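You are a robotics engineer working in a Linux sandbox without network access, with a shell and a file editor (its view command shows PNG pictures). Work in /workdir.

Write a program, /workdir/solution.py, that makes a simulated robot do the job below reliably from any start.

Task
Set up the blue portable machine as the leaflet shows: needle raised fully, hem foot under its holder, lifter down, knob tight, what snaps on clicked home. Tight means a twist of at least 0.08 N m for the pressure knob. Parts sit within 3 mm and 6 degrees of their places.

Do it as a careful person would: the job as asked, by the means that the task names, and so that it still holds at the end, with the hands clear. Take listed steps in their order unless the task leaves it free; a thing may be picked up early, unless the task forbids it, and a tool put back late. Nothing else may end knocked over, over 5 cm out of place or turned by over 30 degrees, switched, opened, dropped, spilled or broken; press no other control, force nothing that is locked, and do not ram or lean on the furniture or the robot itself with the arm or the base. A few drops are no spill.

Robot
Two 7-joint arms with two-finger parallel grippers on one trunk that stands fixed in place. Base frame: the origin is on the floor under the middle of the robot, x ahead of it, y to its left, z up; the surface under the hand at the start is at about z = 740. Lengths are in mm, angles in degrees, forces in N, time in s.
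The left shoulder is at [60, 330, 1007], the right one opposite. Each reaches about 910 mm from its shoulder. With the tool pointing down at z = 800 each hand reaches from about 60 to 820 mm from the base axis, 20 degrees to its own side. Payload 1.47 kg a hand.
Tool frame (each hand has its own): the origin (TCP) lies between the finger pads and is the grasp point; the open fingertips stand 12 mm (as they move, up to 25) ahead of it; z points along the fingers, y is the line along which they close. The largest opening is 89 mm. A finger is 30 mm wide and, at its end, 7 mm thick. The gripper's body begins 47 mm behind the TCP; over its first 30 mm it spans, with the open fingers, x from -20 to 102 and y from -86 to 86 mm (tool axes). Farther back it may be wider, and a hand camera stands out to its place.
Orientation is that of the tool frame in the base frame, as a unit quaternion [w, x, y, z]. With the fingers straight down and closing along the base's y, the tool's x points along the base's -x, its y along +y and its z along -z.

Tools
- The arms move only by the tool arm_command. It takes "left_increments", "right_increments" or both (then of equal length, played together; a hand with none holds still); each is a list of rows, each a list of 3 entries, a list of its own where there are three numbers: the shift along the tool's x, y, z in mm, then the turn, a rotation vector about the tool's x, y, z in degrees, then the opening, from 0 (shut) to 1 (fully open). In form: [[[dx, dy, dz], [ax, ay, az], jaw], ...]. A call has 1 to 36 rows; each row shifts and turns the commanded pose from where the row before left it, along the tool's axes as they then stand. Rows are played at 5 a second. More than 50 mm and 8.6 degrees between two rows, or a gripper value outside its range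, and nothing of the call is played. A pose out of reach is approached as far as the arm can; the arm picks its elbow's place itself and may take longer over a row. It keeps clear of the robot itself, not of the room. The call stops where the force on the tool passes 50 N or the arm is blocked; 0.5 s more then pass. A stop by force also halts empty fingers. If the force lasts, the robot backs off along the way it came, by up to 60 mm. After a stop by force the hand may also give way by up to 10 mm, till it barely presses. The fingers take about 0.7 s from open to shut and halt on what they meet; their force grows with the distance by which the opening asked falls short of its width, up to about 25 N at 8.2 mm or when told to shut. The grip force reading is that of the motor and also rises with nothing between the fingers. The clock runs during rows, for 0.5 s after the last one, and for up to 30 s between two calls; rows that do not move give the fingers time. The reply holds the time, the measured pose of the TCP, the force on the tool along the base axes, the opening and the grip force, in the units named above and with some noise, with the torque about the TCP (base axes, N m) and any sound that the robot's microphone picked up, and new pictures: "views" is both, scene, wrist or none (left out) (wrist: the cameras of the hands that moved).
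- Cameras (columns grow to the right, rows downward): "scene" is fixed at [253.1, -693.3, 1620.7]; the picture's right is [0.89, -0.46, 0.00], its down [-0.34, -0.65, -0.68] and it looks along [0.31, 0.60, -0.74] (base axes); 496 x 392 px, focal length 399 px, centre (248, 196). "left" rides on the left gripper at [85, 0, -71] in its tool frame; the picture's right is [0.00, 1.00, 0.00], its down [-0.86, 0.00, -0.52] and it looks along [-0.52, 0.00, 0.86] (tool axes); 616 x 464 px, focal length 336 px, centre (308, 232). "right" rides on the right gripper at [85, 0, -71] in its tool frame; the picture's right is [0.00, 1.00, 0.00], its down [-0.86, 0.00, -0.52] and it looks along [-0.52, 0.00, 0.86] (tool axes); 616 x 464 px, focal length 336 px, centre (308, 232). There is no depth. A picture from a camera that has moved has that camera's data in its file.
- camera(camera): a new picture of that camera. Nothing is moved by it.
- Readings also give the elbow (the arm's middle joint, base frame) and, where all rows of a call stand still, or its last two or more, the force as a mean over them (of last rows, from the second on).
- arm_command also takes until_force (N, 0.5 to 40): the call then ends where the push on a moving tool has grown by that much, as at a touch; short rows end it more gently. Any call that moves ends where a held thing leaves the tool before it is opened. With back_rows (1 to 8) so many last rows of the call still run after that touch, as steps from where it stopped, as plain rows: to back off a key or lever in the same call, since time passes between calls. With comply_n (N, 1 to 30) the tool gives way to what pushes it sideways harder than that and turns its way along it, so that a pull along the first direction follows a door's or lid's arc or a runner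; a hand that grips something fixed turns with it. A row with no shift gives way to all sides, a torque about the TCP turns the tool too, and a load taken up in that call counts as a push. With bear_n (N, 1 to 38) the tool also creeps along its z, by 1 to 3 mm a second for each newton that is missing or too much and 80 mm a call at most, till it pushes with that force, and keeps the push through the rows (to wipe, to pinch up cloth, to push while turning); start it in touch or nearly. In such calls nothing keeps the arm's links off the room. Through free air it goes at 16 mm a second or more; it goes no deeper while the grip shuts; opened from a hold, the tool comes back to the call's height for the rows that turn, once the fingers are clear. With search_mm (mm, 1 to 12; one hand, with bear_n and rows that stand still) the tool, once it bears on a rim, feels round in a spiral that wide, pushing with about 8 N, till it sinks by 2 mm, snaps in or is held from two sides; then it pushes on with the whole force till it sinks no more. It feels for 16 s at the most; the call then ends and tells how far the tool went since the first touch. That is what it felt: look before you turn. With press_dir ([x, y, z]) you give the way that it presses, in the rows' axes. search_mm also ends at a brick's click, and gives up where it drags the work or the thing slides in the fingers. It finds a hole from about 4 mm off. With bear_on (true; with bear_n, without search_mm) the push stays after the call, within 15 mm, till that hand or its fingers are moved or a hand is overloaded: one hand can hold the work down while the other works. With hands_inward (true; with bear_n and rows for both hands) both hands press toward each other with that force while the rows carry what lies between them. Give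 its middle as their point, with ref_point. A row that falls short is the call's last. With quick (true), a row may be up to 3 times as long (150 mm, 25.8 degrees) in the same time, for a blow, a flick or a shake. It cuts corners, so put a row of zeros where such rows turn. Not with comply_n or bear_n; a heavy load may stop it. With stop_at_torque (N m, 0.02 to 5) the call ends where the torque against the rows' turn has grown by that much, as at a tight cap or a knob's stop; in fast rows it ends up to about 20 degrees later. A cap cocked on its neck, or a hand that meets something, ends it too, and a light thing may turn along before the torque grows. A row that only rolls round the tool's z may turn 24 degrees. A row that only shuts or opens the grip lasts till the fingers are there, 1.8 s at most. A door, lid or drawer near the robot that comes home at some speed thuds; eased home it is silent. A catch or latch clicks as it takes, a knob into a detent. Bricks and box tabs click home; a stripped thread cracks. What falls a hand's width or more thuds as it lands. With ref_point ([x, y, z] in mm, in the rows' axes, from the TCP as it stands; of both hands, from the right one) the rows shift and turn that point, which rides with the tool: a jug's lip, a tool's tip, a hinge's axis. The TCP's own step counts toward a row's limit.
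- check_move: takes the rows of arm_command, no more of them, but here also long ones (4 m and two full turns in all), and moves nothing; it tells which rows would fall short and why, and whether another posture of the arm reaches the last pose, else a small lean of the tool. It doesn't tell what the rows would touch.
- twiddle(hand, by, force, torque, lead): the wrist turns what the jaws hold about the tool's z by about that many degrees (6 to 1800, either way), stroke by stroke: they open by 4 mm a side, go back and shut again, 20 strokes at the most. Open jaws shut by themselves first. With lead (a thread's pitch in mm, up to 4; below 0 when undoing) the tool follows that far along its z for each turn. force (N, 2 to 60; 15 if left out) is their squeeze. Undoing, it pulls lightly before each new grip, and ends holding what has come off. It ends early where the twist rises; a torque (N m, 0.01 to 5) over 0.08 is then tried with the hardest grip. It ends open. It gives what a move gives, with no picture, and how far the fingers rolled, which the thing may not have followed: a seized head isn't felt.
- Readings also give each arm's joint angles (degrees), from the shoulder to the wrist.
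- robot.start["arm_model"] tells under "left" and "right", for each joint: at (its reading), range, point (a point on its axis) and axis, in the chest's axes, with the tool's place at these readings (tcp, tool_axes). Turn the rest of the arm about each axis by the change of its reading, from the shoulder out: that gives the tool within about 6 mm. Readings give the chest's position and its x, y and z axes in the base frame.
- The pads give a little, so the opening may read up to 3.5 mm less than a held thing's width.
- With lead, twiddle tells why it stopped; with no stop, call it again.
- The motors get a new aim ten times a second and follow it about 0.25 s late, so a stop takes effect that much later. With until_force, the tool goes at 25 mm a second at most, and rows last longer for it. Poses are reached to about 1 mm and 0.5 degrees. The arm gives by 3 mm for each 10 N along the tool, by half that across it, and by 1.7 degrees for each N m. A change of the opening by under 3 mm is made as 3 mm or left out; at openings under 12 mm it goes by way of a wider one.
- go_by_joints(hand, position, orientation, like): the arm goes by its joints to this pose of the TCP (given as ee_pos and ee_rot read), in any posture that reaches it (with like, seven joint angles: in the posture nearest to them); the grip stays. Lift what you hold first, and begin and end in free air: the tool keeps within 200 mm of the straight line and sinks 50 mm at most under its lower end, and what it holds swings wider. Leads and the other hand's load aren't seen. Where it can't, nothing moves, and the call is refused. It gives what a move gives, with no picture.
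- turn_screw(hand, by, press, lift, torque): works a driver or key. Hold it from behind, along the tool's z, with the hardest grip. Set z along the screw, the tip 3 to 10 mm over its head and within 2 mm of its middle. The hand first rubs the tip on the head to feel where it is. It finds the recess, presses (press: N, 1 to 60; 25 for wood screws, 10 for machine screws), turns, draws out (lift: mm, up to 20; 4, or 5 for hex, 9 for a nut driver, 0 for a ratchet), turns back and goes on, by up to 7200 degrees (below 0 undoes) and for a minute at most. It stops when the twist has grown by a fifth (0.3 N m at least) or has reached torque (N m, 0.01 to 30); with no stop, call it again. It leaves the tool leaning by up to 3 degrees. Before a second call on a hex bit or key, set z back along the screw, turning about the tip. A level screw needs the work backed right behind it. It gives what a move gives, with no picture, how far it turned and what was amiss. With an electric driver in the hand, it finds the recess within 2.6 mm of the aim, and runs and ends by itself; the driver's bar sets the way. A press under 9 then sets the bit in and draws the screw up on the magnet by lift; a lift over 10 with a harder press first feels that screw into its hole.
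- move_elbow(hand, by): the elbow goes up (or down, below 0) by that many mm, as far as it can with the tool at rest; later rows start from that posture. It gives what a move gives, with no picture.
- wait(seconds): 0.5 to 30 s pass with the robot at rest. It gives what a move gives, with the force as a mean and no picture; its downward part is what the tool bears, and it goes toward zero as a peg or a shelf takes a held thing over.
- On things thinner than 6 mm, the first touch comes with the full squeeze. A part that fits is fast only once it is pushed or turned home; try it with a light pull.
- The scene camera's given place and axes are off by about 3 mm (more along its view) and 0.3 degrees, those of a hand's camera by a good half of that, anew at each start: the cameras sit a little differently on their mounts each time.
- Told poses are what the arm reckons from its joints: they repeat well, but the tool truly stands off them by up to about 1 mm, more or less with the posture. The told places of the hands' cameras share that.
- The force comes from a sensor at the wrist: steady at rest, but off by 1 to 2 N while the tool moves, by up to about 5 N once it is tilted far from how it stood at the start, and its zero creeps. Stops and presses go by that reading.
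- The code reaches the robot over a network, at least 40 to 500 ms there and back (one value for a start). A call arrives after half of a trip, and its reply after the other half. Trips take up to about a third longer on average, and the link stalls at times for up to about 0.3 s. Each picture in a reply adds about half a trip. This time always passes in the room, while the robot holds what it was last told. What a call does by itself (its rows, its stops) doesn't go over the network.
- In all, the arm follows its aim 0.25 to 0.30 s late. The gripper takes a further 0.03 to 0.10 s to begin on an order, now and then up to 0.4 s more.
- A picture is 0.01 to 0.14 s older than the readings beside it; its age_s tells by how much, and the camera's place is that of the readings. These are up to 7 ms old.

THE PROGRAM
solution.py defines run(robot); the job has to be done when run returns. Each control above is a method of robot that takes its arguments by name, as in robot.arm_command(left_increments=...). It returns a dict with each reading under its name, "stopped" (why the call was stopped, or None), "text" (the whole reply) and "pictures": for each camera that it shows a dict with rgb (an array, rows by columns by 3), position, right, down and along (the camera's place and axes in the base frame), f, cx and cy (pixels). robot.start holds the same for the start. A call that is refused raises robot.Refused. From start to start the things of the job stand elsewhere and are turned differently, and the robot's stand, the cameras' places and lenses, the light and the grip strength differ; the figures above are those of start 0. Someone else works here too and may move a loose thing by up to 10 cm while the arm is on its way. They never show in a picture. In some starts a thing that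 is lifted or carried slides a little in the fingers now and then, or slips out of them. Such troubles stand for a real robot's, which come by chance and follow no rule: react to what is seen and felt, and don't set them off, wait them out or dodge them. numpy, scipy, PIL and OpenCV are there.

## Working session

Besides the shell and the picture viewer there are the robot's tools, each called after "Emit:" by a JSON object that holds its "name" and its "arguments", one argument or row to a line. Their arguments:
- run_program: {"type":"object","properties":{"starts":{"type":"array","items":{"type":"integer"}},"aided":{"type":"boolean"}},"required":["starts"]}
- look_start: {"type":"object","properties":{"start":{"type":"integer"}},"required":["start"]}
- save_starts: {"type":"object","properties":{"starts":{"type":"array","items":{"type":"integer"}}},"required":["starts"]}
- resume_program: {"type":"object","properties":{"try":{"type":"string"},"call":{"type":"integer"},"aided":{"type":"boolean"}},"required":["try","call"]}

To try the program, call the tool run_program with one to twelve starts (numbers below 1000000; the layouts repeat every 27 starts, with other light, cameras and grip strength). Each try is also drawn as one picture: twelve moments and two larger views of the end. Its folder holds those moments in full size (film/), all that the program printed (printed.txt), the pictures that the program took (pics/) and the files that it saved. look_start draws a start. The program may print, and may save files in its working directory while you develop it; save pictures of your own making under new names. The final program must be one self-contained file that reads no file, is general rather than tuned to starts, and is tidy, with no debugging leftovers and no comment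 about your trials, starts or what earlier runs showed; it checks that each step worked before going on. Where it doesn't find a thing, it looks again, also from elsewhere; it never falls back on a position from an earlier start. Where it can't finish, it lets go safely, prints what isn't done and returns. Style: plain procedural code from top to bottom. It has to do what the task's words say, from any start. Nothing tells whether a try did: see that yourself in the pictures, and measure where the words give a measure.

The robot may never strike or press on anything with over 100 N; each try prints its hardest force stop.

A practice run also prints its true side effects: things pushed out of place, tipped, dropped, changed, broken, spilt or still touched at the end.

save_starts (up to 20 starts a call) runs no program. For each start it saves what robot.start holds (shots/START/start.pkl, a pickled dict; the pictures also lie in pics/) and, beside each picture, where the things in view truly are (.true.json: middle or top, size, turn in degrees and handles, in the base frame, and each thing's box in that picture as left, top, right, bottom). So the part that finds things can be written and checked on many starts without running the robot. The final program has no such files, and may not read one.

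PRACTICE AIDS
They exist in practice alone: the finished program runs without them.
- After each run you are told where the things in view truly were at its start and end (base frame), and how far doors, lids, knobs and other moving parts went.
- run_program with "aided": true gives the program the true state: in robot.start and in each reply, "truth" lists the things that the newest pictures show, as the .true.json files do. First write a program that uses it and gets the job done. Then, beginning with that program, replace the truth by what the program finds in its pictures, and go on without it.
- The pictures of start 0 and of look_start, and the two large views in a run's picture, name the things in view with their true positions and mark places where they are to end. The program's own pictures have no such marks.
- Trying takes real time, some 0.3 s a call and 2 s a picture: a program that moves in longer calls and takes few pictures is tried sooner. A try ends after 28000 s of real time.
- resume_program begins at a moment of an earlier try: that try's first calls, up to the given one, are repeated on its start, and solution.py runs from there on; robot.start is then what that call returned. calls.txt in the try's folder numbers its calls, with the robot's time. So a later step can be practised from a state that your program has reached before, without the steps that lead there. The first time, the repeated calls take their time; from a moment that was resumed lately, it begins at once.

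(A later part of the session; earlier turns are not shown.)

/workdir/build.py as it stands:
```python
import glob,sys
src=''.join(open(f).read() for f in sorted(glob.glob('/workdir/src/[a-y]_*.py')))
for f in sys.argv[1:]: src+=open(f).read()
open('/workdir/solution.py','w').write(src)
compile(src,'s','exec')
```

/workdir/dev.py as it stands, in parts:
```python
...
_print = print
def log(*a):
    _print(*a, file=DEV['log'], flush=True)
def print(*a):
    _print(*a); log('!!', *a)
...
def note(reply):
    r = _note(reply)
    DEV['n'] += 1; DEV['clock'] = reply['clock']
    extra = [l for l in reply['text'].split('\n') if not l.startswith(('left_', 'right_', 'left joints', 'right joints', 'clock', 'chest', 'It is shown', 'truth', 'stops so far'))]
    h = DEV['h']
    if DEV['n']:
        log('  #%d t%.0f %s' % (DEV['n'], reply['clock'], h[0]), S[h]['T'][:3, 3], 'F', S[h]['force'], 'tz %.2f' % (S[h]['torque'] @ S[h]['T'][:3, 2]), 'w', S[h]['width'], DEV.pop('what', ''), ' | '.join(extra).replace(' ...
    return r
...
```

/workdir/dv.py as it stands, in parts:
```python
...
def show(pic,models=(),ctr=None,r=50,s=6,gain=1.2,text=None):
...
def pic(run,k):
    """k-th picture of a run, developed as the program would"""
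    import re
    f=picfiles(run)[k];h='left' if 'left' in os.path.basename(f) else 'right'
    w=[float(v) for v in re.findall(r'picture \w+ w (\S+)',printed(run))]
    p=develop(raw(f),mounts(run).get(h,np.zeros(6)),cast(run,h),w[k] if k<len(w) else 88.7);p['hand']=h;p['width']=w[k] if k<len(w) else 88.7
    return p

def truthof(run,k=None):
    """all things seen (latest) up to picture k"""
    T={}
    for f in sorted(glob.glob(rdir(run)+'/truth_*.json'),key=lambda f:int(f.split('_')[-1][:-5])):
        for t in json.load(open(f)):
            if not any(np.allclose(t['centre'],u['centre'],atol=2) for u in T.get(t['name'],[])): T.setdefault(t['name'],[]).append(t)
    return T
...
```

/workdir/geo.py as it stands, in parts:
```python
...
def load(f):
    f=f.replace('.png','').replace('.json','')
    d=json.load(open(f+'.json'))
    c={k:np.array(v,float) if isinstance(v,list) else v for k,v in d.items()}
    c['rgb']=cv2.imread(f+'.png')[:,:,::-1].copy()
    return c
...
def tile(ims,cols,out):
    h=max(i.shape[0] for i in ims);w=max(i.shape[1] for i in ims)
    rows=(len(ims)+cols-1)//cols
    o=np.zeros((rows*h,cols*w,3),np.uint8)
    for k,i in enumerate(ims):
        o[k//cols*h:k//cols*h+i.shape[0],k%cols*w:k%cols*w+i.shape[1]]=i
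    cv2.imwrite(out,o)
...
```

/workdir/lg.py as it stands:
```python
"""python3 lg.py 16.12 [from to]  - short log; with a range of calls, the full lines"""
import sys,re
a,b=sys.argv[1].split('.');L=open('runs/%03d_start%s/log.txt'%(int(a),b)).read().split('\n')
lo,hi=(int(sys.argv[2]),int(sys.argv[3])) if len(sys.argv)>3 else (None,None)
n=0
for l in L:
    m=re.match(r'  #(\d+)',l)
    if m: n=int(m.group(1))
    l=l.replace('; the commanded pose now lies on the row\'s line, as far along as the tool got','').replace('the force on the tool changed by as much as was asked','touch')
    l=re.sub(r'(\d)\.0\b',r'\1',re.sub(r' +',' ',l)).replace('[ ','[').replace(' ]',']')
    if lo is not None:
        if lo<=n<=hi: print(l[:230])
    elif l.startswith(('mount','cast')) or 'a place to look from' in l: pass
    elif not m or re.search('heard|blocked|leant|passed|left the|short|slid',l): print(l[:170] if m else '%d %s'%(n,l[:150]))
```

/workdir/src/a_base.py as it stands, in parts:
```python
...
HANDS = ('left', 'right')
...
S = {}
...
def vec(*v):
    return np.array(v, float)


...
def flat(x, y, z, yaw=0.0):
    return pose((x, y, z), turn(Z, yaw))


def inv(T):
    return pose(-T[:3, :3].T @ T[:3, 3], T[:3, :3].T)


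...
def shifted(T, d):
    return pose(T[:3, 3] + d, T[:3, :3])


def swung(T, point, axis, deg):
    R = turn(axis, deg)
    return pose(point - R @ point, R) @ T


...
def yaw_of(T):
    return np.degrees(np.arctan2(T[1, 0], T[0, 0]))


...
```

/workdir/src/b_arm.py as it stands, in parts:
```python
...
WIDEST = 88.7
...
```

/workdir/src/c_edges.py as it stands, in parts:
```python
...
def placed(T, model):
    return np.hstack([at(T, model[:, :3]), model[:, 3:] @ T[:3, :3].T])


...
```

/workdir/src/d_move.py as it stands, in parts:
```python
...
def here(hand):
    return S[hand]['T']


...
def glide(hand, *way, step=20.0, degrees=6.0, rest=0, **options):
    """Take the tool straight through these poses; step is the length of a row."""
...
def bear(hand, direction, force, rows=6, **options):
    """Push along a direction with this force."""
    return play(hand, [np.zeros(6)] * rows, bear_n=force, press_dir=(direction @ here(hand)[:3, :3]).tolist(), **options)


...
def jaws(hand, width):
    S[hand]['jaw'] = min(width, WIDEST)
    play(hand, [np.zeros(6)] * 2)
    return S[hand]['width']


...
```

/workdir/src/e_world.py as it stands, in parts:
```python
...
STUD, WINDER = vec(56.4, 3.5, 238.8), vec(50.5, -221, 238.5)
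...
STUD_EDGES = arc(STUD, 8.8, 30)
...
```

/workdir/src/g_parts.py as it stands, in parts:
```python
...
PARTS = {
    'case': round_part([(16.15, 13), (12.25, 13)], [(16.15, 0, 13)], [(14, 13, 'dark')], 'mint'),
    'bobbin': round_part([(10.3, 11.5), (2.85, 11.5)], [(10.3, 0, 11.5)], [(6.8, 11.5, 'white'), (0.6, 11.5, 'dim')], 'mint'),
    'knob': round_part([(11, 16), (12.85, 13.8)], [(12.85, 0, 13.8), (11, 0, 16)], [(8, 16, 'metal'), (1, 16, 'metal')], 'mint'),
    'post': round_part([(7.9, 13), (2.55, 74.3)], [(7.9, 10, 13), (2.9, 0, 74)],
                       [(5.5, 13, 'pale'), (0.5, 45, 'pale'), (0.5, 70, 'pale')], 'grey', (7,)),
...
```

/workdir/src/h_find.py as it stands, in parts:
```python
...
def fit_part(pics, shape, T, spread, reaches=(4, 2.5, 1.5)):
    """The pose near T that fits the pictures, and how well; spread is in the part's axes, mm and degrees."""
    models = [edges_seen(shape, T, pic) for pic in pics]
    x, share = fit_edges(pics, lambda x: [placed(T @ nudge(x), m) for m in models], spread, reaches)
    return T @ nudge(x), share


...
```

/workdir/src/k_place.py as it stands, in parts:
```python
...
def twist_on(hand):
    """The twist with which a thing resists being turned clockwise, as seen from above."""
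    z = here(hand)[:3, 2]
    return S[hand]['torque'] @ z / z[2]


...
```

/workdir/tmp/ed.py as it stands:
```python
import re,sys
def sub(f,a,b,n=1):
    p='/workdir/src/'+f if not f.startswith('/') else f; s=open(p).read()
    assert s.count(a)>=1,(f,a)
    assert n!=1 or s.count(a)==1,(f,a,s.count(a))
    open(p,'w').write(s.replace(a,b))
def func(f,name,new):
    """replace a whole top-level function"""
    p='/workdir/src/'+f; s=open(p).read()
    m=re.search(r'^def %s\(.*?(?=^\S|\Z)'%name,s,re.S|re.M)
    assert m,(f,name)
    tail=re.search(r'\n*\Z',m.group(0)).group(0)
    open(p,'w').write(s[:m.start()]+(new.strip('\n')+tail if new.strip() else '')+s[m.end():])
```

View /workdir/runs/016_start12/film.png

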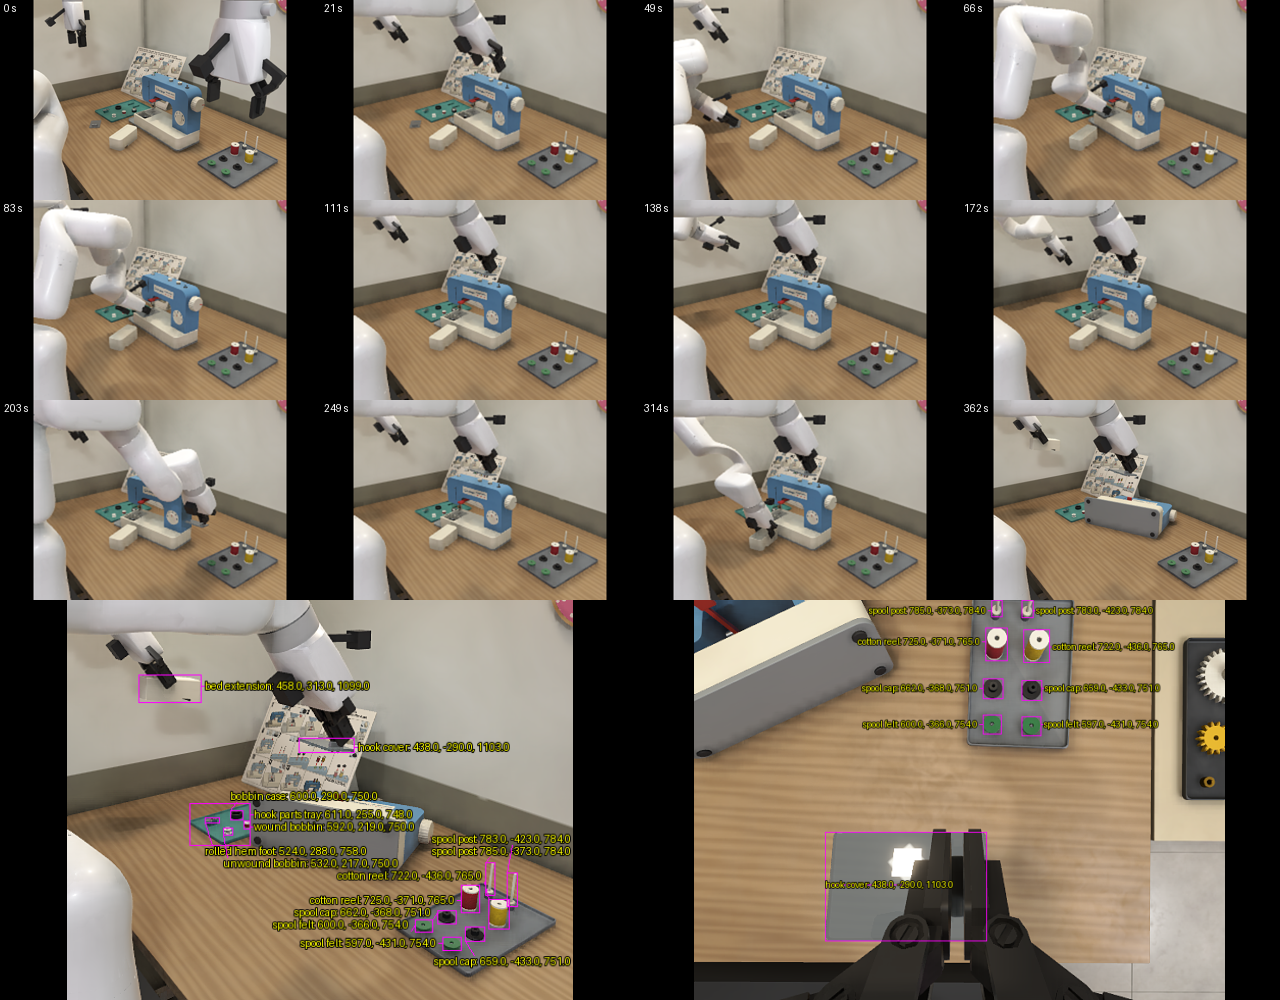

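```bash
cd /workdir && python3 lg.py 16.12 42 62; python3 lg.py 16.12 194 203;  grep -h 'refused \[\|OTHER' runs/016_*/log.txt | sed 's/\.0//g' | cut -c1-330 | head -40
```

```text
 #42 t63 r [582.9 11.3 837.7] F [-0.2 0.1 0.5] tz -0.01 w 6 
 #43 t64 r [583. 11.3 836.8] F [-0.2 0. 0.5] tz -0.01 w 6 
 #44 t65 r [583. 11.3 836.8] F [0. 0. 0.2] tz -0.03 w 6 
 #45 t66 r [583.1 11.2 836.7] F [0.1 -0.1 0.3] tz -0.01 w 6 
 #46 t67 r [583.7 12. 830.1] F [-1.2 -0.6 4.1] tz -0.04 w 6 until_force=6 
lowered to 0.2966334285629273
 #47 t70 r [583.7 12. 829.9] F [-2. -1.3 7.9] tz -0.04 w 6 bear_n=8 
 #48 t72 r [583.7 12.2 829.8] F [-5.2 -3.8 11.9] tz -0.00 w 6 bear_n=12 
 #49 t74 r [583.6 12.1 829.5] F [-6.3 -4.4 17.4] tz -0.00 w 6 bear_n=16 
 #50 t76 r [583.1 11.8 830.6] F [-0.1 0.2 1.] tz -0.01 w 12 
 #51 t77 r [583.1 11.9 834.8] F [-0.3 -0.2 0.3] tz -0.01 w 12 
 #52 t78 r [586.5 20.3 833.5] F [-3.9 -18. 4.3] tz -0.25 w 15.2 
 #53 t80 r [588.1 20.3 833.9] F [-1. -16.5 3.1] tz -0.23 w 6 
 #54 t81 r [588.6 22.4 833.4] F [-0.1 -0.1 0.4] tz 0.00 w 6 until_force=5 stopped in row 3 (right hand): touch
 #55 t83 r [589.3 22.4 832.2] F [-5.8 -4.1 16.4] tz -0.03 w 6 bear_n=16 
 #56 t85 r [589.8 22.8 830.5] F [-8.6 -6.6 23.8] tz -0.05 w 6 bear_n=24 
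 #57 t88 r [589.6 22.2 828.7] F [-12.3 -9.7 31.8] tz -0.13 w 6 bear_n=32 heard: snap
 #58 t89 r [590.2 22.3 828.9] F [-5.4 -18.8 24.5] tz -0.14 w 6 
pressed, high 1.1474712439372752
 #59 t90 r [531.6 27.2 829.2] F [12.3 -5. 6.4] tz -0.31 w 8.4 
 #60 t91 r [531.6 27.2 829.2] F [12.1 -5.1 6.7] tz -0.30 w 8.4 
 #61 P8 picture right w 8.4
inspect 0.10
!! Trying again: the hook cover does not show in its place
 #62 t92 r [527.4 28.2 863.1] F [-3.4 1.9 -4.9] tz -0.09 w 6 travel heard: pop
 #194 t350 l [413.3 -132.5 791.7] F [0.1 1. -0.7] tz -0.03 w 69.6 
 #195 t350 l [412.5 -131.9 792.9] F [0. 0.8 -0.8] tz -0.02 w 69.6 
 #196 t352 l [412.5 -132.1 793.] F [0.2 0.6 -0.8] tz -0.03 w 57.2 
 #197 t353 l [413. -131.6 812.3] F [-0.2 0.6 -1.8] tz -0.02 w 57.2 
 #198 t355 l [412.3 -131.7 837.7] F [0. 0.9 -1.9] tz -0.02 w 57.2 
 #199 t358 l [440. 313.5 1130.2] F [0.3 0.4 -1.6] tz -0.03 w 57.2 travel 
 #200 t359 l [452.6 376.9 1200.6] F [-0.1 0.3 -1.7] tz -0.04 w 57.2 
 #201 t361 l [453.1 376.5 1120.1] F [0.2 0.5 -1.4] tz -0.02 w 57.2 
travel refused
begin_at the place of the bed extension 0.9s no arm reaches the place of the bed extension
!! Trying again: no arm reaches the place of the bed extension
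begin_at the place of the bed extension 0.0s no arm reaches the place of the bed extension
!! Not done: bed extension no arm reaches the place of the bed extension
 #202 t362 l [440.5 313.4 1130.2] F [0.2 0.6 -1.6] tz -0.02 w 57.2 travel 
```

```bash
cd /workdir && grep -A7 '#38 ' runs/016_start12/log.txt | cut -c1-200; grep -c 'refused' runs/016_*/log.txt; grep -n 'Spy\|spied' solution.py | head; python3 lg.py 16.2 | grep -v notice | tail -n +3| cut -c1-150
```

```text
  #38 P6 picture right w 6.0
held moved [ 0.7  0.1  0.2  0.  -0.  -0.2] 0.88
marks [-0.6 -0.6  0.3  0.2] 0.89 M [593.1  34.6 740.3] 0.10
  #39 t61 r [583.1  11.4 845.4] F [-0.4 -0.1 -0.2] tz -0.03 w 6.0  
  #40 t62 r [582.8  11.5 845.6] F [-0.5 -0.1 -0.2] tz -0.03 w 6.0  
  #41 P7 picture right w 6.0
held moved [-0.   0.1 -0.1  0.  -0.  -0. ] 0.94
  #42 t63 r [582.9  11.3 837.7] F [-0.2  0.1  0.5] tz -0.01 w 6.0  
runs/016_start12/log.txt:9
runs/016_start13/log.txt:13
runs/016_start15/log.txt:5
runs/016_start2/log.txt:0
runs/016_start6/log.txt:0
runs/016_start7/log.txt:1
1655:    if not hasattr(S['robot'], 'spied'):
1657:        class Spy:
1658:            spied = True
1668:        S['robot'] = Spy()
21 begin_at the empty bobbin 1.0s ('right', 'cost 35', 'head 47 lean 40', [50, 29, -4, 127, -8, -16, 8])
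24 locate bobbin [519.1 169.4 744. -0. 0. 0.] 0.98 
27 locate bobbin [519.3 169.6 744. -0. 0. 0.] 0.99 
38 begin_at the place of the empty bobbin 0.1s ('right', 'cost 13', 'head 9 lean 39', [12, -12, -3, 134, -2, 18, 2])
40 held moved [0.2 0.3 -0.3 -0. -0. 0.] 0.93
40 marks [0.5 0.3 -0.6 0.1] 0.92 M [592.5 -14.2 739.4] 0.02
43 held moved [0. 0.1 0. -0. 0. -0.] 0.93
50 lowered to 2.9528403930276
 #52 t82 r [638.2 -235.9 1009.4] F [-7.2 -1.2 20.4] tz -0.02 w 19.6 bear_n=21 heard: snap
57 inspect 1.00
57 fitted empty bobbin [0.2 0.4 0.5 0. -0. 9.2] clicks 1 
57 ===== fit pressure knob call 57 t 88 cpu 12
60 begin_at the pressure knob 0.3s ('right', 'cost 66', 'head 44 lean 26', [42, 44, 3, 86, -4, 22, 3])
63 locate knob [621.7 217.6 744. -0. -0. 0.] 0.91 
66 locate knob [621.8 217.6 744. -0. -0. -0.] 0.94 
77 begin_at the place of the pressure knob 0.2s ('right', 'cost 14', 'head -16 lean 26', [39, 9, -11, 103, 3, 41, -2])
79 held moved [0.2 0.7 0.2 -0.1 0.1 -0.] 0.79
79 marks [-0. -0.2 -0.2 -0.1] 0.83 M [592.5 -14.3 739.8] -0.12
82 held moved [0.1 0. 0.2 0. 0.1 -0.] 0.86
84 lowered to 8.261263537292393
120 inspect 1.00
120 fitted pressure knob [0.8 0. 4.8 0.1 0.1 28.4] clicks 1 
120 !! Trying again: the pressure knob is not quite in its place
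205 !! Not done: pressure knob the pressure knob is not to be seen
206 
```

```bash
cd /workdir && python3 lg.py 16.2 44 56;  python3 lg.py 16.2 82 120 | cut -c1-170; python3 lg.py 16.2 | grep -c notice
```

```text
 #44 t68 r [638.2 -236.6 1028.6] F [-0.3 -0.2 0.] tz 0.00 w 19.9 
 #45 t69 r [638.2 -236.5 1028.8] F [-0.1 -0.1 0.1] tz 0.01 w 19.9 
 #46 t70 r [637.2 -236.2 1028.5] F [0. 0. 0.3] tz -0.00 w 19.9 
 #47 t71 r [637.3 -236.3 1028.5] F [-0.2 0. 0.3] tz 0.00 w 19.9 
 #48 t73 r [637.9 -235.8 1021.2] F [-1. -0.3 0.] tz -0.01 w 19.9 until_force=6 stopped in row 6 (right hand): touch
 #49 t76 r [637.5 -235.6 1011.2] F [-0.3 -0.4 1.7] tz 0.01 w 19.9 bear_n=10 search_mm=4 the right tool went since the first touch: [-0.6, -0.1, -10.6] | stopped in row 6 (right hand): it sank and bears again, or is held from two s
 #50 t77 r [637.3 -235.7 1011.2] F [-0.4 0. 1.2] tz 0.01 w 19.9 until_force=6 stopped in row 2 (right hand): touch
lowered to 2.9528403930276
 #51 t80 r [637.4 -235.6 1010.8] F [-5.6 -1.1 13.9] tz 0.00 w 19.6 bear_n=14 
 #52 t82 r [638.2 -235.9 1009.4] F [-7.2 -1.2 20.4] tz -0.02 w 19.6 bear_n=21 heard: snap
 #53 t84 r [637.2 -235.8 1009.2] F [-0.1 -0.2 0.2] tz 0.00 w 28.1 
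 #54 t86 r [638.2 -235.6 1019.4] F [0.1 0. 0.1] tz -0.00 w 28.1 
 #55 t88 r [591. -242.7 1027.1] F [0.2 -0.1 0.] tz 0.02 w 28.1 
 #56 t88 r [591.3 -242.8 1027.2] F [-0.1 -0.1 -0.1] tz 0.02 w 28.1 
 #82 P13 picture right w 25.6
held moved [0.1 0. 0.2 0. 0.1 -0.] 0.86
 #83 t122 r [649.9 -10.4 1027.5] F [-0.1 0.2 0.1] tz -0.01 w 25.6 
 #84 t123 r [651.1 -10.4 1017.7] F [0. 0.1 0.8] tz -0.01 w 25.6 until_force=6 stopped in row 5 (right hand): touch
lowered to 8.261263537292393
 #85 t125 r [651. -11.9 1017.8] F [2. -0.5 0.8] tz -0.02 w 25.6 stop_at_torque=0.1 
 #86 t127 r [650.2 -11.6 1017.9] F [0. 0.1 0.] tz -0.01 w 34.4 
 #87 t130 r [650.2 -9. 1018.] F [-0.5 0.5 0.6] tz -0.02 w 34.4 
 #88 t131 r [649.6 -9.4 1017.3] F [-2.8 -0.2 0.6] tz 0.00 w 25.9 
 #89 t134 r [651.5 -11.8 1017.2] F [-3.9 -0.5 0.2] tz -0.01 w 25.9 stop_at_torque=0.1 
 #90 t136 r [651. -11.9 1017.2] F [0.1 0.5 0.1] tz -0.01 w 34 
 #91 t139 r [651.3 -8.6 1018.1] F [-0.2 -0.1 0.2] tz -0.01 w 34 
 #92 t140 r [650.1 -8.6 1017.8] F [-3.9 -0.3 0.4] tz -0.04 w 25.6 
 #93 t144 r [652. -12.2 1018.1] F [-3.6 2.3 -0.1] tz -0.00 w 25.6 stop_at_torque=0.1 
 #94 t145 r [652. -12.4 1018.1] F [0. 0.2 0.1] tz -0.01 w 34.4 
 #95 t149 r [650.8 -9.5 1017.1] F [0.1 0.2 0.5] tz -0.01 w 34.4 
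 #96 t150 r [649.7 -9.2 1016.1] F [-3.1 -0.6 0.4] tz -0.01 w 25.9 
 #97 t153 r [651.1 -12.1 1016.2] F [-4.1 -0.8 0.5] tz -0.05 w 25.9 stop_at_torque=0.1 
 #98 t155 r [651.1 -12.1 1016.2] F [-0.1 0.2 0.1] tz -0.01 w 34 
 #99 t158 r [652.1 -9.2 1018.2] F [0.3 0.2 -0.1] tz -0.01 w 34 
 #100 t160 r [650.6 -8.4 1018.2] F [-3.8 -0.8 0.5] tz -0.03 w 25.6 
 #101 t163 r [651.9 -12.2 1017.8] F [-4. 1. 1.7] tz -0.02 w 25.6 stop_at_torque=0.1 
 #102 t165 r [651.8 -12.2 1017.8] F [0.2 0.1 0.1] tz -0.02 w 34.4 
 #103 t168 r [651.9 -9.6 1015.1] F [-0.1 0.1 -0.1] tz -0.01 w 34.4 
 #104 t169 r [649.9 -8.8 1015.4] F [-2.6 1.1 0.3] tz -0.02 w 25.9 
 #105 t172 r [652.4 -11.9 1015.4] F [-3.4 1.7 -3.2] tz -0.02 w 25.9 stop_at_torque=0.1 
 #106 t174 r [652.4 -12. 1015.4] F [-0.3 0.1 0.1] tz -0.00 w 34 
 #107 t178 r [650.5 -10. 1017.8] F [0.2 -0.1 0.4] tz -0.02 w 34 
 #108 t179 r [650.2 -10. 1017.6] F [-1.3 0. 0.] tz 0.01 w 25.6 
 #109 t182 r [651.4 -11.9 1017.5] F [-1.4 -0.7 2.3] tz -0.01 w 25.6 stop_at_torque=0.1 
 #110 t183 r [651.7 -10.7 1016.3] F [0. 0. 0.] tz -0.02 w 34.4 
 #111 t186 r [650.5 -9.3 1016.6] F [0. 0.5 0.3] tz -0.01 w 34.4 
 #112 t188 r [649.8 -10.3 1016.] F [-1.3 -1. -0.1] tz -0.00 w 25.9 
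 #113 t191 r [650.7 -11.4 1015.5] F [-2.8 -0.8 0.9] tz -0.12 w 25.9 stop_at_torque=0.1 
 #114 t192 r [650.8 -11.4 1015.5] F [-3.7 -1.8 0.9] tz -0.16 w 25.9 
 #115 t194 r [650.8 -11.4 1015.4] F [0.1 0.2 -0.2] tz -0.01 w 34 
 #116 t195 r [652.2 -11.8 1043.3] F [0.2 0.2 0.] tz 0.00 w 34 
 #117 t198 r [651. -10. 1044.5] F [0.2 0.3 0.] tz -0.02 w 34 
 #118 t199 r [608.5 -32.8 1051.8] F [0.3 0.2 0.] tz -0.02 w 34 
 #119 t200 r [608.8 -32.8 1051.8] F [0. 0.2 0.1] tz -0.01 w 34 
 #120 P14 picture right w 34
inspect 1.00
fitted pressure knob [0.8 0. 4.8 0.1 0.1 28.4] clicks 1 
!! Trying again: the pressure knob is not quite in its place
24
```

```bash
cd /workdir && for r in 010 011 012; do echo == $r; grep -n 'turned\|knob' runs/${r}_start0/printed.txt | head -40 | cut -c1-120 | tr '\n' ';'; done; echo; grep -n -B3 -A3 'knob' runs/011_start0/printed.txt | head -30 | cut -c1-160; tail -30 runs/011_start0/printed.txt | grep -v '^$' | cut -c1-140; grep -v '^$' runs/012_start0/printed.txt | sed -n 3,50p | cut -c1-130
```

```text
== 010
11:knob [707.  265.  744.5] [707.08 265.48 743.47] 0.9012345679012346 heading 0;== 011
11:knob [707.  265.  744.5] [707.23 265.34 743.82] 0.9074074074074074 heading 0;38:turned -89.76693457438647;50:turned -90.26400598542617;59:turned -89.73704360271121;68:turned -90.28540523032251;80:turned -90.022577191132;89:turned -90.33841325902547;98:turned -89.87920396473368;110:turned -90.38965908914437;119:turned -89.9981102002121;128:turned -90.2561094022422;140:turned -89.7540151756574;149:turned -90.14283795539225;158:turned -90.1617666804466;170:turned -89.98598931767167;179:turned -90.24626946275501;188:turned -90.07657296446351;200:turned -90.31218003161412;209:turned -90.20733041114131;== 012
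7:turned -89.53831102364134 0.03451659556872196;12:turned -90.01701115676619 0.0336040151367456;17:turned -89.79626489820009 -0.0325214695563592;22:turned -90.2694304646305 0.04290163000889714;27:turned -90.00230022808486 -0.09211121707783758;32:turned -80.72145855514933 0.15744468552274296;
8-  #6 t378 l [708.4 264.8 808.1] F [ 0.3 -0.7 -0.6] T [ 0.08 -0.01  0.03  0.01] w 88.7 
9-  #7 t379 l [708.8 265.1 808.1] F [ 0.7 -0.9 -0.4] T [0.12 0.07 0.06 0.  ] w 88.7 
10-  #8 P1 picture left w 88.7
11:knob [707.  265.  744.5] [707.23 265.34 743.82] 0.9074074074074074 heading 0
12-  #9 t381 l [708.7 265.1 808.1] F [ 0.6 -0.9 -0.4] T [ 0.11  0.05  0.06 -0.  ] w 39.7 
13-  #10 t382 l [708.5 265.4 781.5] F [ 0.3 -1.1 -0.4] T [ 0.14  0.02  0.09 -0.02] w 39.7 
14-  #11 t383 l [709.  265.4 775.2] F [ 0.6 -1.3 -0.2] T [ 0.16  0.06  0.09 -0.01] w 39.7 
   truth balance wheel 6.2 [700.0, -214.0, 926.0]
  #218 t729 r [ 685.6 -249.4  926.4] F [-0.5 -1.4  0.8] T [0.01 0.13 0.22 0.01] w 0.0 
  #219 t730 r [ 685.6 -249.3  926.4] F [-0.6 -1.3  0.7] T [0.   0.12 0.21 0.  ] w 0.0 
  #220 P17 picture right w 0.0
   truth balance wheel 6.2 [700.0, -214.0, 926.0]
  #221 t733 r [ 684.8 -248.2  924. ] F [-0.9 -1.4  0.8] T [-0.04  0.16  0.22 -0.  ] w 0.0 
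  #222 t734 r [ 684.8 -248.4  924.1] F [-0.9 -1.3  0.8] T [-0.04  0.15  0.21 -0.  ] w 0.0 
  #223 P18 picture right w 0.0
   truth balance wheel 6.2 [700.0, -214.0, 926.0]
  #224 t736 r [ 684.8 -248.4  924.1] F [-1.  -1.5  0.9] T [-0.04  0.16  0.23 -0.  ] w 88.7 
  #225 t737 r [ 625.9 -249.1  913.8] F [-0.5 -1.4  0.8] T [-0.04  0.13  0.21 -0.  ] w 88.7 
  #226 t738 r [ 626.3 -249.   913.6] F [-0.6 -1.3  0.8] T [-0.03  0.14  0.2   0.01] w 88.7 
  #227 P19 picture right w 88.7
   truth balance wheel 6.2 [700.0, -214.0, 926.0]
Traceback (most recent call last):
  File "solution.py", line 731, in run
    reach(h, view_pose((698, -252, 926), 170, aim(60, 70))); tlook(h)
    ~~~~~^^^^^^^^^^^^^^^^^^^^^^^^^^^^^^^^^^^^^^^^^^^^^^^^^^
  File "solution.py", line 464, in reach
    travel(hand, joints)
    ~~~~~~^^^^^^^^^^^^^^
  File "solution.py", line 604, in travel
    return _travel(hand, goal)
  File "solution.py", line 449, in travel
    raise Trouble('no clear way for the %s arm' % hand)
<run_path>.Trouble: no clear way for the right arm
  #1 t688 l [ 700.1   40.1 1020.8] F [ 1.  -1.3 -0.7] T [0.18 0.08 0.1  0.  ] w 34.4 
  #2 t691 l [ 699.9   39.8 1015.1] F [ 0.8 -1.8 -0.3] T [ 0.24  0.09  0.13 -0.  ] w 34.4 
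  #3 t692 l [ 699.9   40.2 1015.1] F [ 0.3 -0.5 -0.2] T [0.26 0.07 0.1  0.03] w 25.7 
  #4 t696 l [ 698.9   38.5 1014.6] F [ 0.3  0.9 -0.4] T [ 0.19  0.05 -0.03  0.03] w 25.7 
turned -89.53831102364134 0.03451659556872196
  #5 t697 l [ 699.    37.8 1015.3] F [ 0.7 -1.6 -0.7] T [ 0.16  0.08 -0.01  0.  ] w 34.4 
  #6 t700 l [ 700.    39.7 1015.1] F [ 0.9 -1.8 -0.5] T [0.25 0.08 0.13 0.  ] w 34.4 
  #7 t701 l [ 699.7   40.2 1015. ] F [ 0.9 -1.4 -0.4] T [ 0.24  0.1   0.14 -0.01] w 25.7 
  #8 t704 l [ 698.9   38.5 1014.7] F [-0.4  0.8 -0.5] T [ 0.2   0.08 -0.04  0.03] w 26.0 
turned -90.01701115676619 0.0336040151367456
  #9 t706 l [ 698.9   38.2 1015. ] F [ 0.7 -1.  -0.5] T [ 0.1   0.08 -0.03  0.01] w 34.1 
  #10 t709 l [ 700.1   40.3 1014.9] F [ 0.8 -1.4 -0.5] T [0.2  0.07 0.11 0.  ] w 34.1 
  #11 t710 l [ 699.3   40.3 1015.4] F [-0.6  0.5 -0.3] T [0.24 0.11 0.12 0.01] w 25.7 
  #12 t714 l [ 699.    38.7 1015.2] F [-2.5  2.2 -0.3] T [ 0.15  0.15 -0.01 -0.03] w 25.7 
turned -89.79626489820009 -0.0325214695563592
  #13 t715 l [ 699.    38.8 1015.2] F [ 0.4 -1.1 -0.2] T [ 0.14  0.05 -0.01  0.01] w 34.7 
  #14 t718 l [ 700.3   38.8 1014. ] F [ 0.5 -1.8 -0.4] T [ 0.25  0.03  0.13 -0.  ] w 34.4 
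  #15 t720 l [ 700.1   40.5 1014.5] F [-0.3  0.6  0.4] T [0.36 0.2  0.16 0.04] w 25.7 
  #16 t723 l [ 699.5   38.2 1014.2] F [-2.3  3.4 -0.1] T [ 0.34  0.06 -0.02  0.04] w 25.7 
turned -90.2694304646305 0.04290163000889714
  #17 t724 l [ 699.5   38.3 1014.3] F [ 1.  -1.1 -0.2] T [ 0.13  0.13 -0.05  0.01] w 34.7 
  #18 t728 l [ 699.8   38.  1014.1] F [ 1.  -1.4 -0.3] T [ 0.18  0.11  0.11 -0.01] w 34.7 
  #19 t730 l [ 699.    40.  1014.1] F [-2.5  1.7  0.1] T [0.18 0.04 0.09 0.  ] w 25.7 
  #20 t733 l [ 698.8   39.3 1013.7] F [-1.4  1.5  0.7] T [ 0.21  0.34 -0.02 -0.09] w 25.7 
turned -90.00230022808486 -0.09211121707783758
  #21 t735 l [ 698.7   36.  1014.8] F [ 0.9 -1.4  0.1] T [ 0.19  0.11 -0.02  0.  ] w 34.1 
  #22 t738 l [ 700.2   39.8 1014.2] F [ 0.9 -1.5 -0.5] T [ 0.21  0.09  0.12 -0.  ] w 34.1 
  #23 t740 l [ 700.    40.2 1014.2] F [ 0.2 -0.2 -0.5] T [ 0.25  0.12  0.14 -0.  ] w 25.7 
  #24 t743 l [ 699.8   37.4 1014. ] F [ 2.5 -1.8 -0.3] T [ 0.15  0.05 -0.16  0.16] w 25.7 stopped in row 12 (left hand): the torqu
turned -80.72145855514933 0.15744468552274296
  #25 t744 l [ 699.8   37.4 1014. ] F [ 4.3 -3.  -0.2] T [ 0.07  0.17  0.11 -0.15] w 25.7 
yaw -62.550008488626055 -0.1504201520285631
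  #26 t746 l [ 699.7   37.4 1014. ] F [ 3.4 -2.9 -0.4] T [ 0.11  0.09  0.31 -0.29] w 25.7 
yaw -64.1039312088319 -0.28982599055914743
  #27 t747 l [ 699.7   37.2 1014. ] F [ 3.3 -2.6 -0.3] T [ 0.12  0.06  0.22 -0.2 ] w 26.0 
yaw -66.10730720845058 -0.19804286166717125
  #28 t749 l [ 699.6   36.9 1014. ] F [ 4.  -3.5 -0.4] T [ 0.14 -0.01  0.12 -0.08] w 26.0 
yaw -68.50599985429662 -0.07775258196003904
  #29 t750 l [ 699.2   37.9 1014.1] F [ 0.5 -1.7 -0.2] T [ 0.2   0.07  0.01 -0.  ] w 34.1 
  #30 t751 l [ 698.8   38.  1053.4] F [ 0.7 -1.3 -0.4] T [ 0.15  0.08 -0.01  0.  ] w 34.1 
  #31 t753 l [ 698.8   37.9 1053.8] F [ 0.6 -1.4 -0.2] T [ 0.16  0.07 -0.01  0.01] w 88.7 
  #32 t754 l [ 698.8   37.9 1053.7] F [ 0.8 -1.4 -0.2] T [ 0.16  0.09 -0.02  0.01] w 88.7 
  #33 P0 picture left w 88.7
   truth foot lifter 0.3 [661.0, -26.0, 890.0]
  #34 t756 l [ 698.6   36.9 1093.1] F [ 0.7 -1.3 -0.3] T [ 0.15  0.09 -0.02  0.01] w 88.7 
  #35 t758 l [ 439.7  313.9 1130. ] F [ 1.4 -1.7 -0.2] T [ 0.21  0.13  0.13 -0.  ] w 88.7 
  #36 t761 r [ 544.2 -269.5 1078.4] F [-0.1 -0.6  0.4] T [ 0.12 -0.01  0.03 -0.  ] w 88.3 
  #37 t764 r [ 624.5 -261.1 1097.7] F [ 0.1 -0.9  0.1] T [ 0.15  0.    0.02 -0.01] w 88.3 
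```

```bash
cd /workdir && cat > tmp/t.py <<'E'
import sys; sys.path.insert(0,'/workdir')
from dv import *
for r in ('10.0','11.0','12.0'):
    T=truthof(r)
    print(r,{k:[t['centre'] for t in v] for k,v in T.items() if 'knob' in k or 'bobbin' in k or 'post' in k or 'cap' in k})
print(json.load(open(glob.glob('runs/012_start0/truth_*.json')[0]))[:2])
E
python3 tmp/t.py; grep -v '^$' runs/011_start0/printed.txt | sed -n 20,62p | cut -c1-150; python3 -c "
import json,glob
for f in sorted(glob.glob('/workdir/shots/0/pics/*.true.json'))[:1]:
    for t in json.load(open(f)): print(str(t)[:260])
" | grep -i 'place\|knob\|end' | head
```

```text
10.0 {}
11.0 {}
12.0 {}
  #17 t391 l [708.9 265.7 841. ] F [ 0.5 -0.9 -1.1] T [0.11 0.01 0.05 0.01] w 25.7 
  #18 t392 l [709.  265.3 841. ] F [ 0.7 -0.7 -0.6] T [ 0.08  0.07  0.04 -0.  ] w 25.7 
  #19 P2 picture left w 25.7
  #20 t394 l [ 729.7  192.6 1041.1] F [ 0.2 -1.  -0.3] T [ 0.11  0.03  0.07 -0.01] w 25.7 
  #21 t395 l [ 722.4   83.8 1056.3] F [ 0.4 -1.6 -0.4] T [0.2  0.05 0.08 0.  ] w 25.7 
  #22 t396 l [ 721.5   85.3 1036. ] F [ 0.5 -0.8 -0.4] T [ 0.09  0.07  0.03 -0.  ] w 25.7 
  #23 t397 l [ 721.6   85.2 1036.3] F [ 0.5 -0.7 -0.4] T [ 0.08  0.07  0.03 -0.01] w 25.7 
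  #24 P3 picture left w 25.7
stud [698.34  39.43 978.74] 1.0
  #25 t400 l [ 700.4   39.7 1036.4] F [ 0.1 -1.  -0.7] T [ 0.14 -0.02  0.06  0.  ] w 25.7 
  #26 t401 l [ 699.2   40.5 1026.1] F [ 0.3 -1.2 -0.5] T [0.17 0.02 0.08 0.01] w 25.7 
  #27 t402 l [ 699.2   40.5 1026. ] F [ 0.4 -1.2 -0.5] T [0.16 0.03 0.08 0.  ] w 25.7 
  #28 t404 l [ 700.5   40.  1026. ] F [ 0.3 -1.1 -0.8] T [ 0.16  0.    0.08 -0.  ] w 25.7 
  #29 t405 l [ 699.3   39.9 1026.1] F [ 0.  -1.1 -0.4] T [ 0.15 -0.01  0.07  0.  ] w 25.7 
seat on washer [ 699.64   40.18 1011.22]
  #30 t407 l [ 700.1   40.4 1018.4] F [ 1.  -1.6  0.4] T [ 0.21  0.    0.11 -0.01] w 25.7 stopped in row 8 (left hand): the force on the tool changed 
  #31 t408 l [ 700.1   40.4 1018.4] F [ 0.7 -1.6  0.1] T [ 0.18  0.03  0.12 -0.02] w 25.7 
  #32 t412 l [ 699.2   38.3 1018.2] F [ 1.5  2.6 -0.9] T [ 0.13  0.03  0.04 -0.03] w 25.7 
turned -89.76693457438647
  #33 t414 l [ 699.2   38.3 1018.2] F [ 1.8  2.3 -1. ] T [ 0.12  0.    0.04 -0.02] w 25.7 
  #34 t415 l [ 698.6   37.3 1017.9] F [ 0.1 -0.8 -0.3] T [0.09 0.01 0.01 0.  ] w 34.4 
  #35 t416 l [ 698.7   37.4 1018. ] F [ 0.1 -0.8 -0.3] T [ 0.08  0.01  0.01 -0.  ] w 34.4 
  #36 P4 picture left w 34.4
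   truth foot lifter 0.3 [661.0, -26.0, 890.0]
  #37 t420 l [ 699.5   38.9 1019.1] F [ 0.1 -1.3 -0.4] T [0.17 0.   0.07 0.01] w 34.4 
  #38 t421 l [ 699.5   40.2 1018.7] F [ 0.4 -1.  -0.1] T [0.13 0.05 0.07 0.  ] w 34.4 
  #39 t422 l [ 699.5   40.3 1018.5] F [ 0.3 -1.1 -0.1] T [0.14 0.04 0.07 0.  ] w 34.4 
  #40 t423 l [ 699.3   40.4 1019.3] F [ 0.4 -0.6  0.1] T [ 0.07  0.07  0.05 -0.  ] w 34.4 
  #41 t424 l [ 699.4   40.3 1019.5] F [ 0.5 -0.8  0. ] T [ 0.06  0.05  0.04 -0.  ] w 26.0 
  #42 t429 l [ 699.2   39.  1019.2] F [-0.5 -0.4 -0.2] T [ 0.05  0.06 -0.02 -0.  ] w 26.0 
turned -90.26400598542617
  #43 t430 l [ 699.2   39.  1019.2] F [-1.  -0.8 -0.3] T [ 0.05  0.07 -0.02 -0.01] w 26.0 
  #44 t431 l [ 699.2   39.  1019.2] F [ 0.3 -0.8 -0.4] T [ 0.07  0.05 -0.01 -0.  ] w 34.1 
  #45 t435 l [ 699.2   40.  1018.7] F [ 0.5 -1.1 -0.4] T [0.14 0.04 0.07 0.01] w 34.1 
  #46 t436 l [ 699.3   40.4 1018.1] F [ 0.5 -1.1 -0.5] T [0.16 0.04 0.08 0.  ] w 34.1 
  #47 t437 l [ 699.4   40.6 1019.1] F [ 0.5 -0.7 -0.6] T [0.11 0.03 0.05 0.01] w 34.1 
  #48 t438 l [ 700.2   39.8 1019.3] F [ 0.5 -0.6 -0.7] T [0.09 0.02 0.04 0.01] w 34.1 
  #49 t440 l [ 699.9   40.1 1018.9] F [-0.9 -0.3 -1. ] T [ 0.18  0.    0.09 -0.  ] w 25.7 
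  #50 t444 l [ 699.2   38.6 1018.4] F [-0.3  0.  -0.3] T [ 0.1   0.09  0.   -0.02] w 25.7 
turned -89.73704360271121
  #51 t445 l [ 699.3   38.6 1018.4] F [ 0.  -0.7 -0.3] T [ 0.11  0.09  0.   -0.02] w 25.7 
  #52 t447 l [ 699.3   38.6 1018.5] F [ 0.6 -0.9 -0.3] T [ 0.1   0.07 -0.02  0.  ] w 34.4 
  #53 t450 l [ 699.1   40.9 1018.7] F [ 0.2 -0.9 -0.4] T [ 0.12  0.    0.06 -0.  ] w 34.4 Traceback (most recent call last):
  File "/workdir/tmp/t.py", line 6, in <module>
    print(json.load(open(glob.glob('runs/012_start0/truth_*.json')[0]))[:2])
                         ~~~~~~~~~~~~~~~~~~~~~~~~~~~~~~~~~~~~~~~~~^^^
IndexError: list index out of range
```

```bash
cd /workdir && cat > tmp/t.py <<'E'
import sys; sys.path.insert(0,'/workdir')
from dv import *
ims=[]
for run,k,M in (('12.0',0,flat(643,36,740)),('16.2',14,flat(592.5,-14.3,740)),('16.2',12,flat(592.5,-14.3,740))):
    p=pic(run,k); P=M@flat(*STUD)
    for dz in (2,6):
        Q,s=fit_part([p],PARTS['knob'],shifted(P,dz*Z),(3,3,5,.01,.01,.01),(8,5,3,1.5))
        print(run,(inv(P)@Q)[:3,3],s)
    ims.append(show(p,[placed(Q,PARTS['knob']['edges'])] if k!=12 else [placed(M,STUD_EDGES)],r=55,s=5))
tile(ims,3,'tmp/m.png')
E
python3 tmp/t.py
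```

```text
12.0 [-0.91 -0.51  2.29] 0.975
12.0 [-0.9  -0.54  2.45] 0.9625
16.2 [ 0.76 -0.14  5.43] 0.9875
16.2 [ 0.75 -0.13  5.6 ] 0.9875
16.2 [ 1.15  2.68 -7.43] 0.15
16.2 [ 2.61  2.61 -3.18] 0.125
```

View /workdir/tmp/m.png

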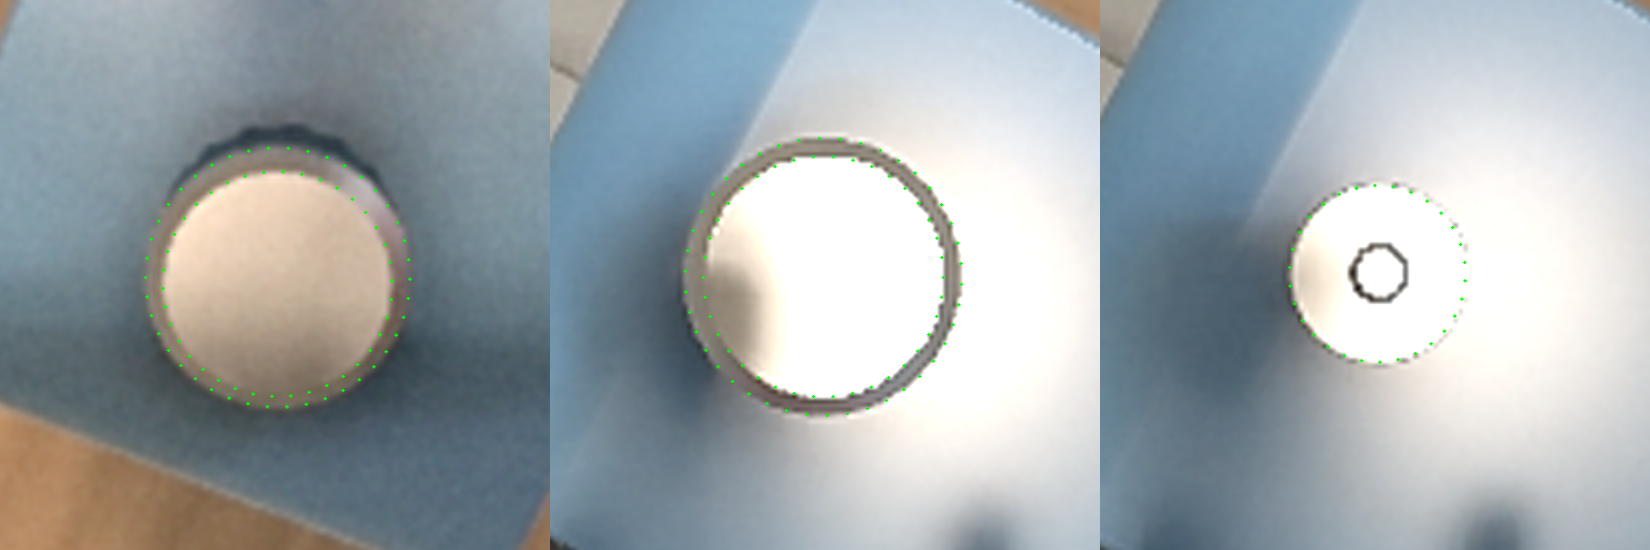

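```bash
cd /workdir && python3 - <<'E'
import sys; sys.path.insert(0,'/workdir/tmp')
from ed import *
sub('/workdir/dev.py',"if not hasattr(S['robot'], 'spied'):","if type(S['robot']).__name__ != 'Spy':")
open('/workdir/dev.py','a').write('''
def resume(robot, state=None, **jaw):
    S.update(robot=robot, clicks=0, machine=None, things=[], trays=[], fitted=[], refused=[])
    for hand in HANDS: S[hand] = dict(jaw=WIDEST, held=None, mount=np.zeros(6), cast=np.zeros(3))
    if state: S.update(pickle.loads(base64.b64decode(state)))
    note(robot.start)
    for hand in HANDS: S[hand]['jaw'] = jaw.get(hand, S[hand]['width'])
''')
E
cat > x5.py <<'E'
def run(robot):
    resume(robot, right=0)
    h = 'right'
    if S[h]['width'] < 22:
        for f in (1, 1):
            bear(h, -Z, f, rows=4)
        jaws(h, 28)
        for k in range(3): glide(h, shifted(here(h), 5 * Z))
    else:
        c = vec(649.2, -10.9, 0)
        def tw(a, n):
            for k in range(n):
                glide(h, swung(here(h), c, Z, a), rest=2, degrees=4)
                log('   yaw %.1f twist %.2f' % (yaw_of(here(h)), twist_on(h)))
        tw(-3, 5); tw(6, 6)
        r = robot.camera(camera='right'); log([t for t in r['truth'] if 'knob' in t['name']])
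        tw(-6, 8)
    _print('\n' * 2000)
E
python3 build.py dev.py x5.py
```

```text
(no output)
```

Emit:
{"name": "resume_program", "arguments": {
  "try": "016_start2",
  "call": 52
}}

```text
start 2: the program ran to its end; ended at 90 s after 6 calls; force stops 0; side effects: none; picture: runs/017_start2/film.png
truly, at the start (base frame, mm): bobbin case middle [539.0, 267.0, 750.0], turned -56.0 degrees; wound bobbin middle [569.0, 203.0, 750.0], turned -56.0 degrees; bed extension middle [396.0, -153.0, 765.0], turned 109.0 degrees; rolled hem foot middle [475.0, 225.0, 758.0], turned -56.0 degrees; spool felt middle [529.0, -337.0, 754.0], turned -94.0 degrees; cotton reel middle [654.0, -346.0, 765.0], turned -94.0 degrees; spool felt middle [525.0, -402.0, 754.0], turned -94.0 degrees; cotton reel middle [649.0, -411.0, 765.0], turned -94.0 degrees; hook cover middle [421.0, 286.0, 752.0], turned 68.0 degrees; unwound bobbin middle [520.0, 169.0, 750.0], turned -56.0 degrees; pressure knob middle [622.0, 218.0, 752.0], turned -56.0 degrees; spool post middle [714.0, -350.0, 784.0], turned -94.0 degrees; spool cap middle [591.0, -341.0, 751.0], turned -94.0 degrees; spool post middle [710.0, -400.0, 784.0], turned -94.0 degrees; spool cap middle [587.0, -406.0, 751.0], turned -94.0 degrees; foot lifter middle [611.0, -77.0, 890.0], turned to 0.1 degrees (shut 0.0, open 50.0)
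truly, at the end (base frame, mm): bobbin case middle [539.0, 267.0, 750.0], turned -56.0 degrees; wound bobbin middle [569.0, 203.0, 750.0], turned -56.0 degrees; bed extension middle [396.0, -153.0, 765.0], turned 109.0 degrees; rolled hem foot middle [475.0, 225.0, 758.0], turned -56.0 degrees; spool felt middle [529.0, -337.0, 754.0], turned -94.0 degrees; cotton reel middle [654.0, -346.0, 765.0], turned -94.0 degrees; spool felt middle [525.0, -402.0, 754.0], turned -94.0 degrees; cotton reel middle [649.0, -411.0, 765.0], turned -94.0 degrees; hook cover middle [421.0, 286.0, 752.0], turned 68.0 degrees; unwound bobbin middle [643.0, -235.0, 986.0], turned -99.0 degrees; pressure knob middle [622.0, 218.0, 752.0], turned -56.0 degrees; spool post middle [714.0, -350.0, 784.0], turned -94.0 degrees; spool cap middle [591.0, -341.0, 751.0], turned -94.0 degrees; spool post middle [710.0, -400.0, 784.0], turned -94.0 degrees; spool cap middle [587.0, -406.0, 751.0], turned -94.0 degrees; balance wheel middle [648.0, -290.0, 926.0], turned to -0.0 degrees (shut 0.0, open 200.0)
truly, parts that move: foot lifter turns from 0 (shut) to 50 (open) degrees: 0.1 at the start, 0.1 to 0.1 on the way, 0.1 at the end; balance wheel turns from 0 (shut) to 200 (open) degrees: -0 at the start, -0 to -0 on the way, -0 at the end
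```

Emit:
{"name": "resume_program", "arguments": {
  "try": "016_start2",
  "call": 114,
  "aided": true
}}

```text
start 2: the program ran to its end; ended at 219 s after 20 calls; force stops 0; side effects: portable knob is still touched; picture: runs/018_start2/film.png
truly, at the start (base frame, mm): bobbin case middle [539.0, 267.0, 750.0], turned -56.0 degrees; wound bobbin middle [569.0, 203.0, 750.0], turned -56.0 degrees; bed extension middle [396.0, -153.0, 765.0], turned 109.0 degrees; rolled hem foot middle [475.0, 225.0, 758.0], turned -56.0 degrees; spool felt middle [529.0, -337.0, 754.0], turned -94.0 degrees; cotton reel middle [654.0, -346.0, 765.0], turned -94.0 degrees; spool felt middle [525.0, -402.0, 754.0], turned -94.0 degrees; cotton reel middle [649.0, -411.0, 765.0], turned -94.0 degrees; hook cover middle [421.0, 286.0, 752.0], turned 68.0 degrees; unwound bobbin middle [520.0, 169.0, 750.0], turned -56.0 degrees; pressure knob middle [622.0, 218.0, 752.0], turned -56.0 degrees; spool post middle [714.0, -350.0, 784.0], turned -94.0 degrees; spool cap middle [591.0, -341.0, 751.0], turned -94.0 degrees; spool post middle [710.0, -400.0, 784.0], turned -94.0 degrees; spool cap middle [587.0, -406.0, 751.0], turned -94.0 degrees; foot lifter middle [611.0, -77.0, 890.0], turned to 0.1 degrees (shut 0.0, open 50.0)
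truly, at the end (base frame, mm): bobbin case middle [539.0, 267.0, 750.0], turned -56.0 degrees; wound bobbin middle [569.0, 203.0, 750.0], turned -56.0 degrees; bed extension middle [396.0, -153.0, 765.0], turned 109.0 degrees; rolled hem foot middle [475.0, 225.0, 758.0], turned -56.0 degrees; spool felt middle [529.0, -337.0, 754.0], turned -94.0 degrees; cotton reel middle [654.0, -346.0, 765.0], turned -94.0 degrees; spool felt middle [525.0, -402.0, 754.0], turned -94.0 degrees; cotton reel middle [649.0, -411.0, 765.0], turned -94.0 degrees; hook cover middle [421.0, 286.0, 752.0], turned 68.0 degrees; unwound bobbin middle [643.0, -235.0, 986.0], turned -97.0 degrees; pressure knob middle [649.0, -11.0, 992.0], turned -58.0 degrees; spool post middle [714.0, -350.0, 784.0], turned -94.0 degrees; spool cap middle [591.0, -341.0, 751.0], turned -94.0 degrees; spool post middle [710.0, -400.0, 784.0], turned -94.0 degrees; spool cap middle [587.0, -406.0, 751.0], turned -94.0 degrees; foot lifter middle [611.0, -77.0, 890.0], turned to 0.3 degrees (shut 0.0, open 50.0)
truly, parts that move: foot lifter turns from 0 (shut) to 50 (open) degrees: 0.1 at the start, 0.1 to 0.3 on the way, 0.3 at the end; balance wheel turns from 0 (shut) to 200 (open) degrees: -0 at the start, -0 to -0 on the way, -0 at the end; foot holder slides from 0 (shut) to 9 (open) mm: 0.1 at the start, 0.1 to 0.1 on the way, 0.1 at the end
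```

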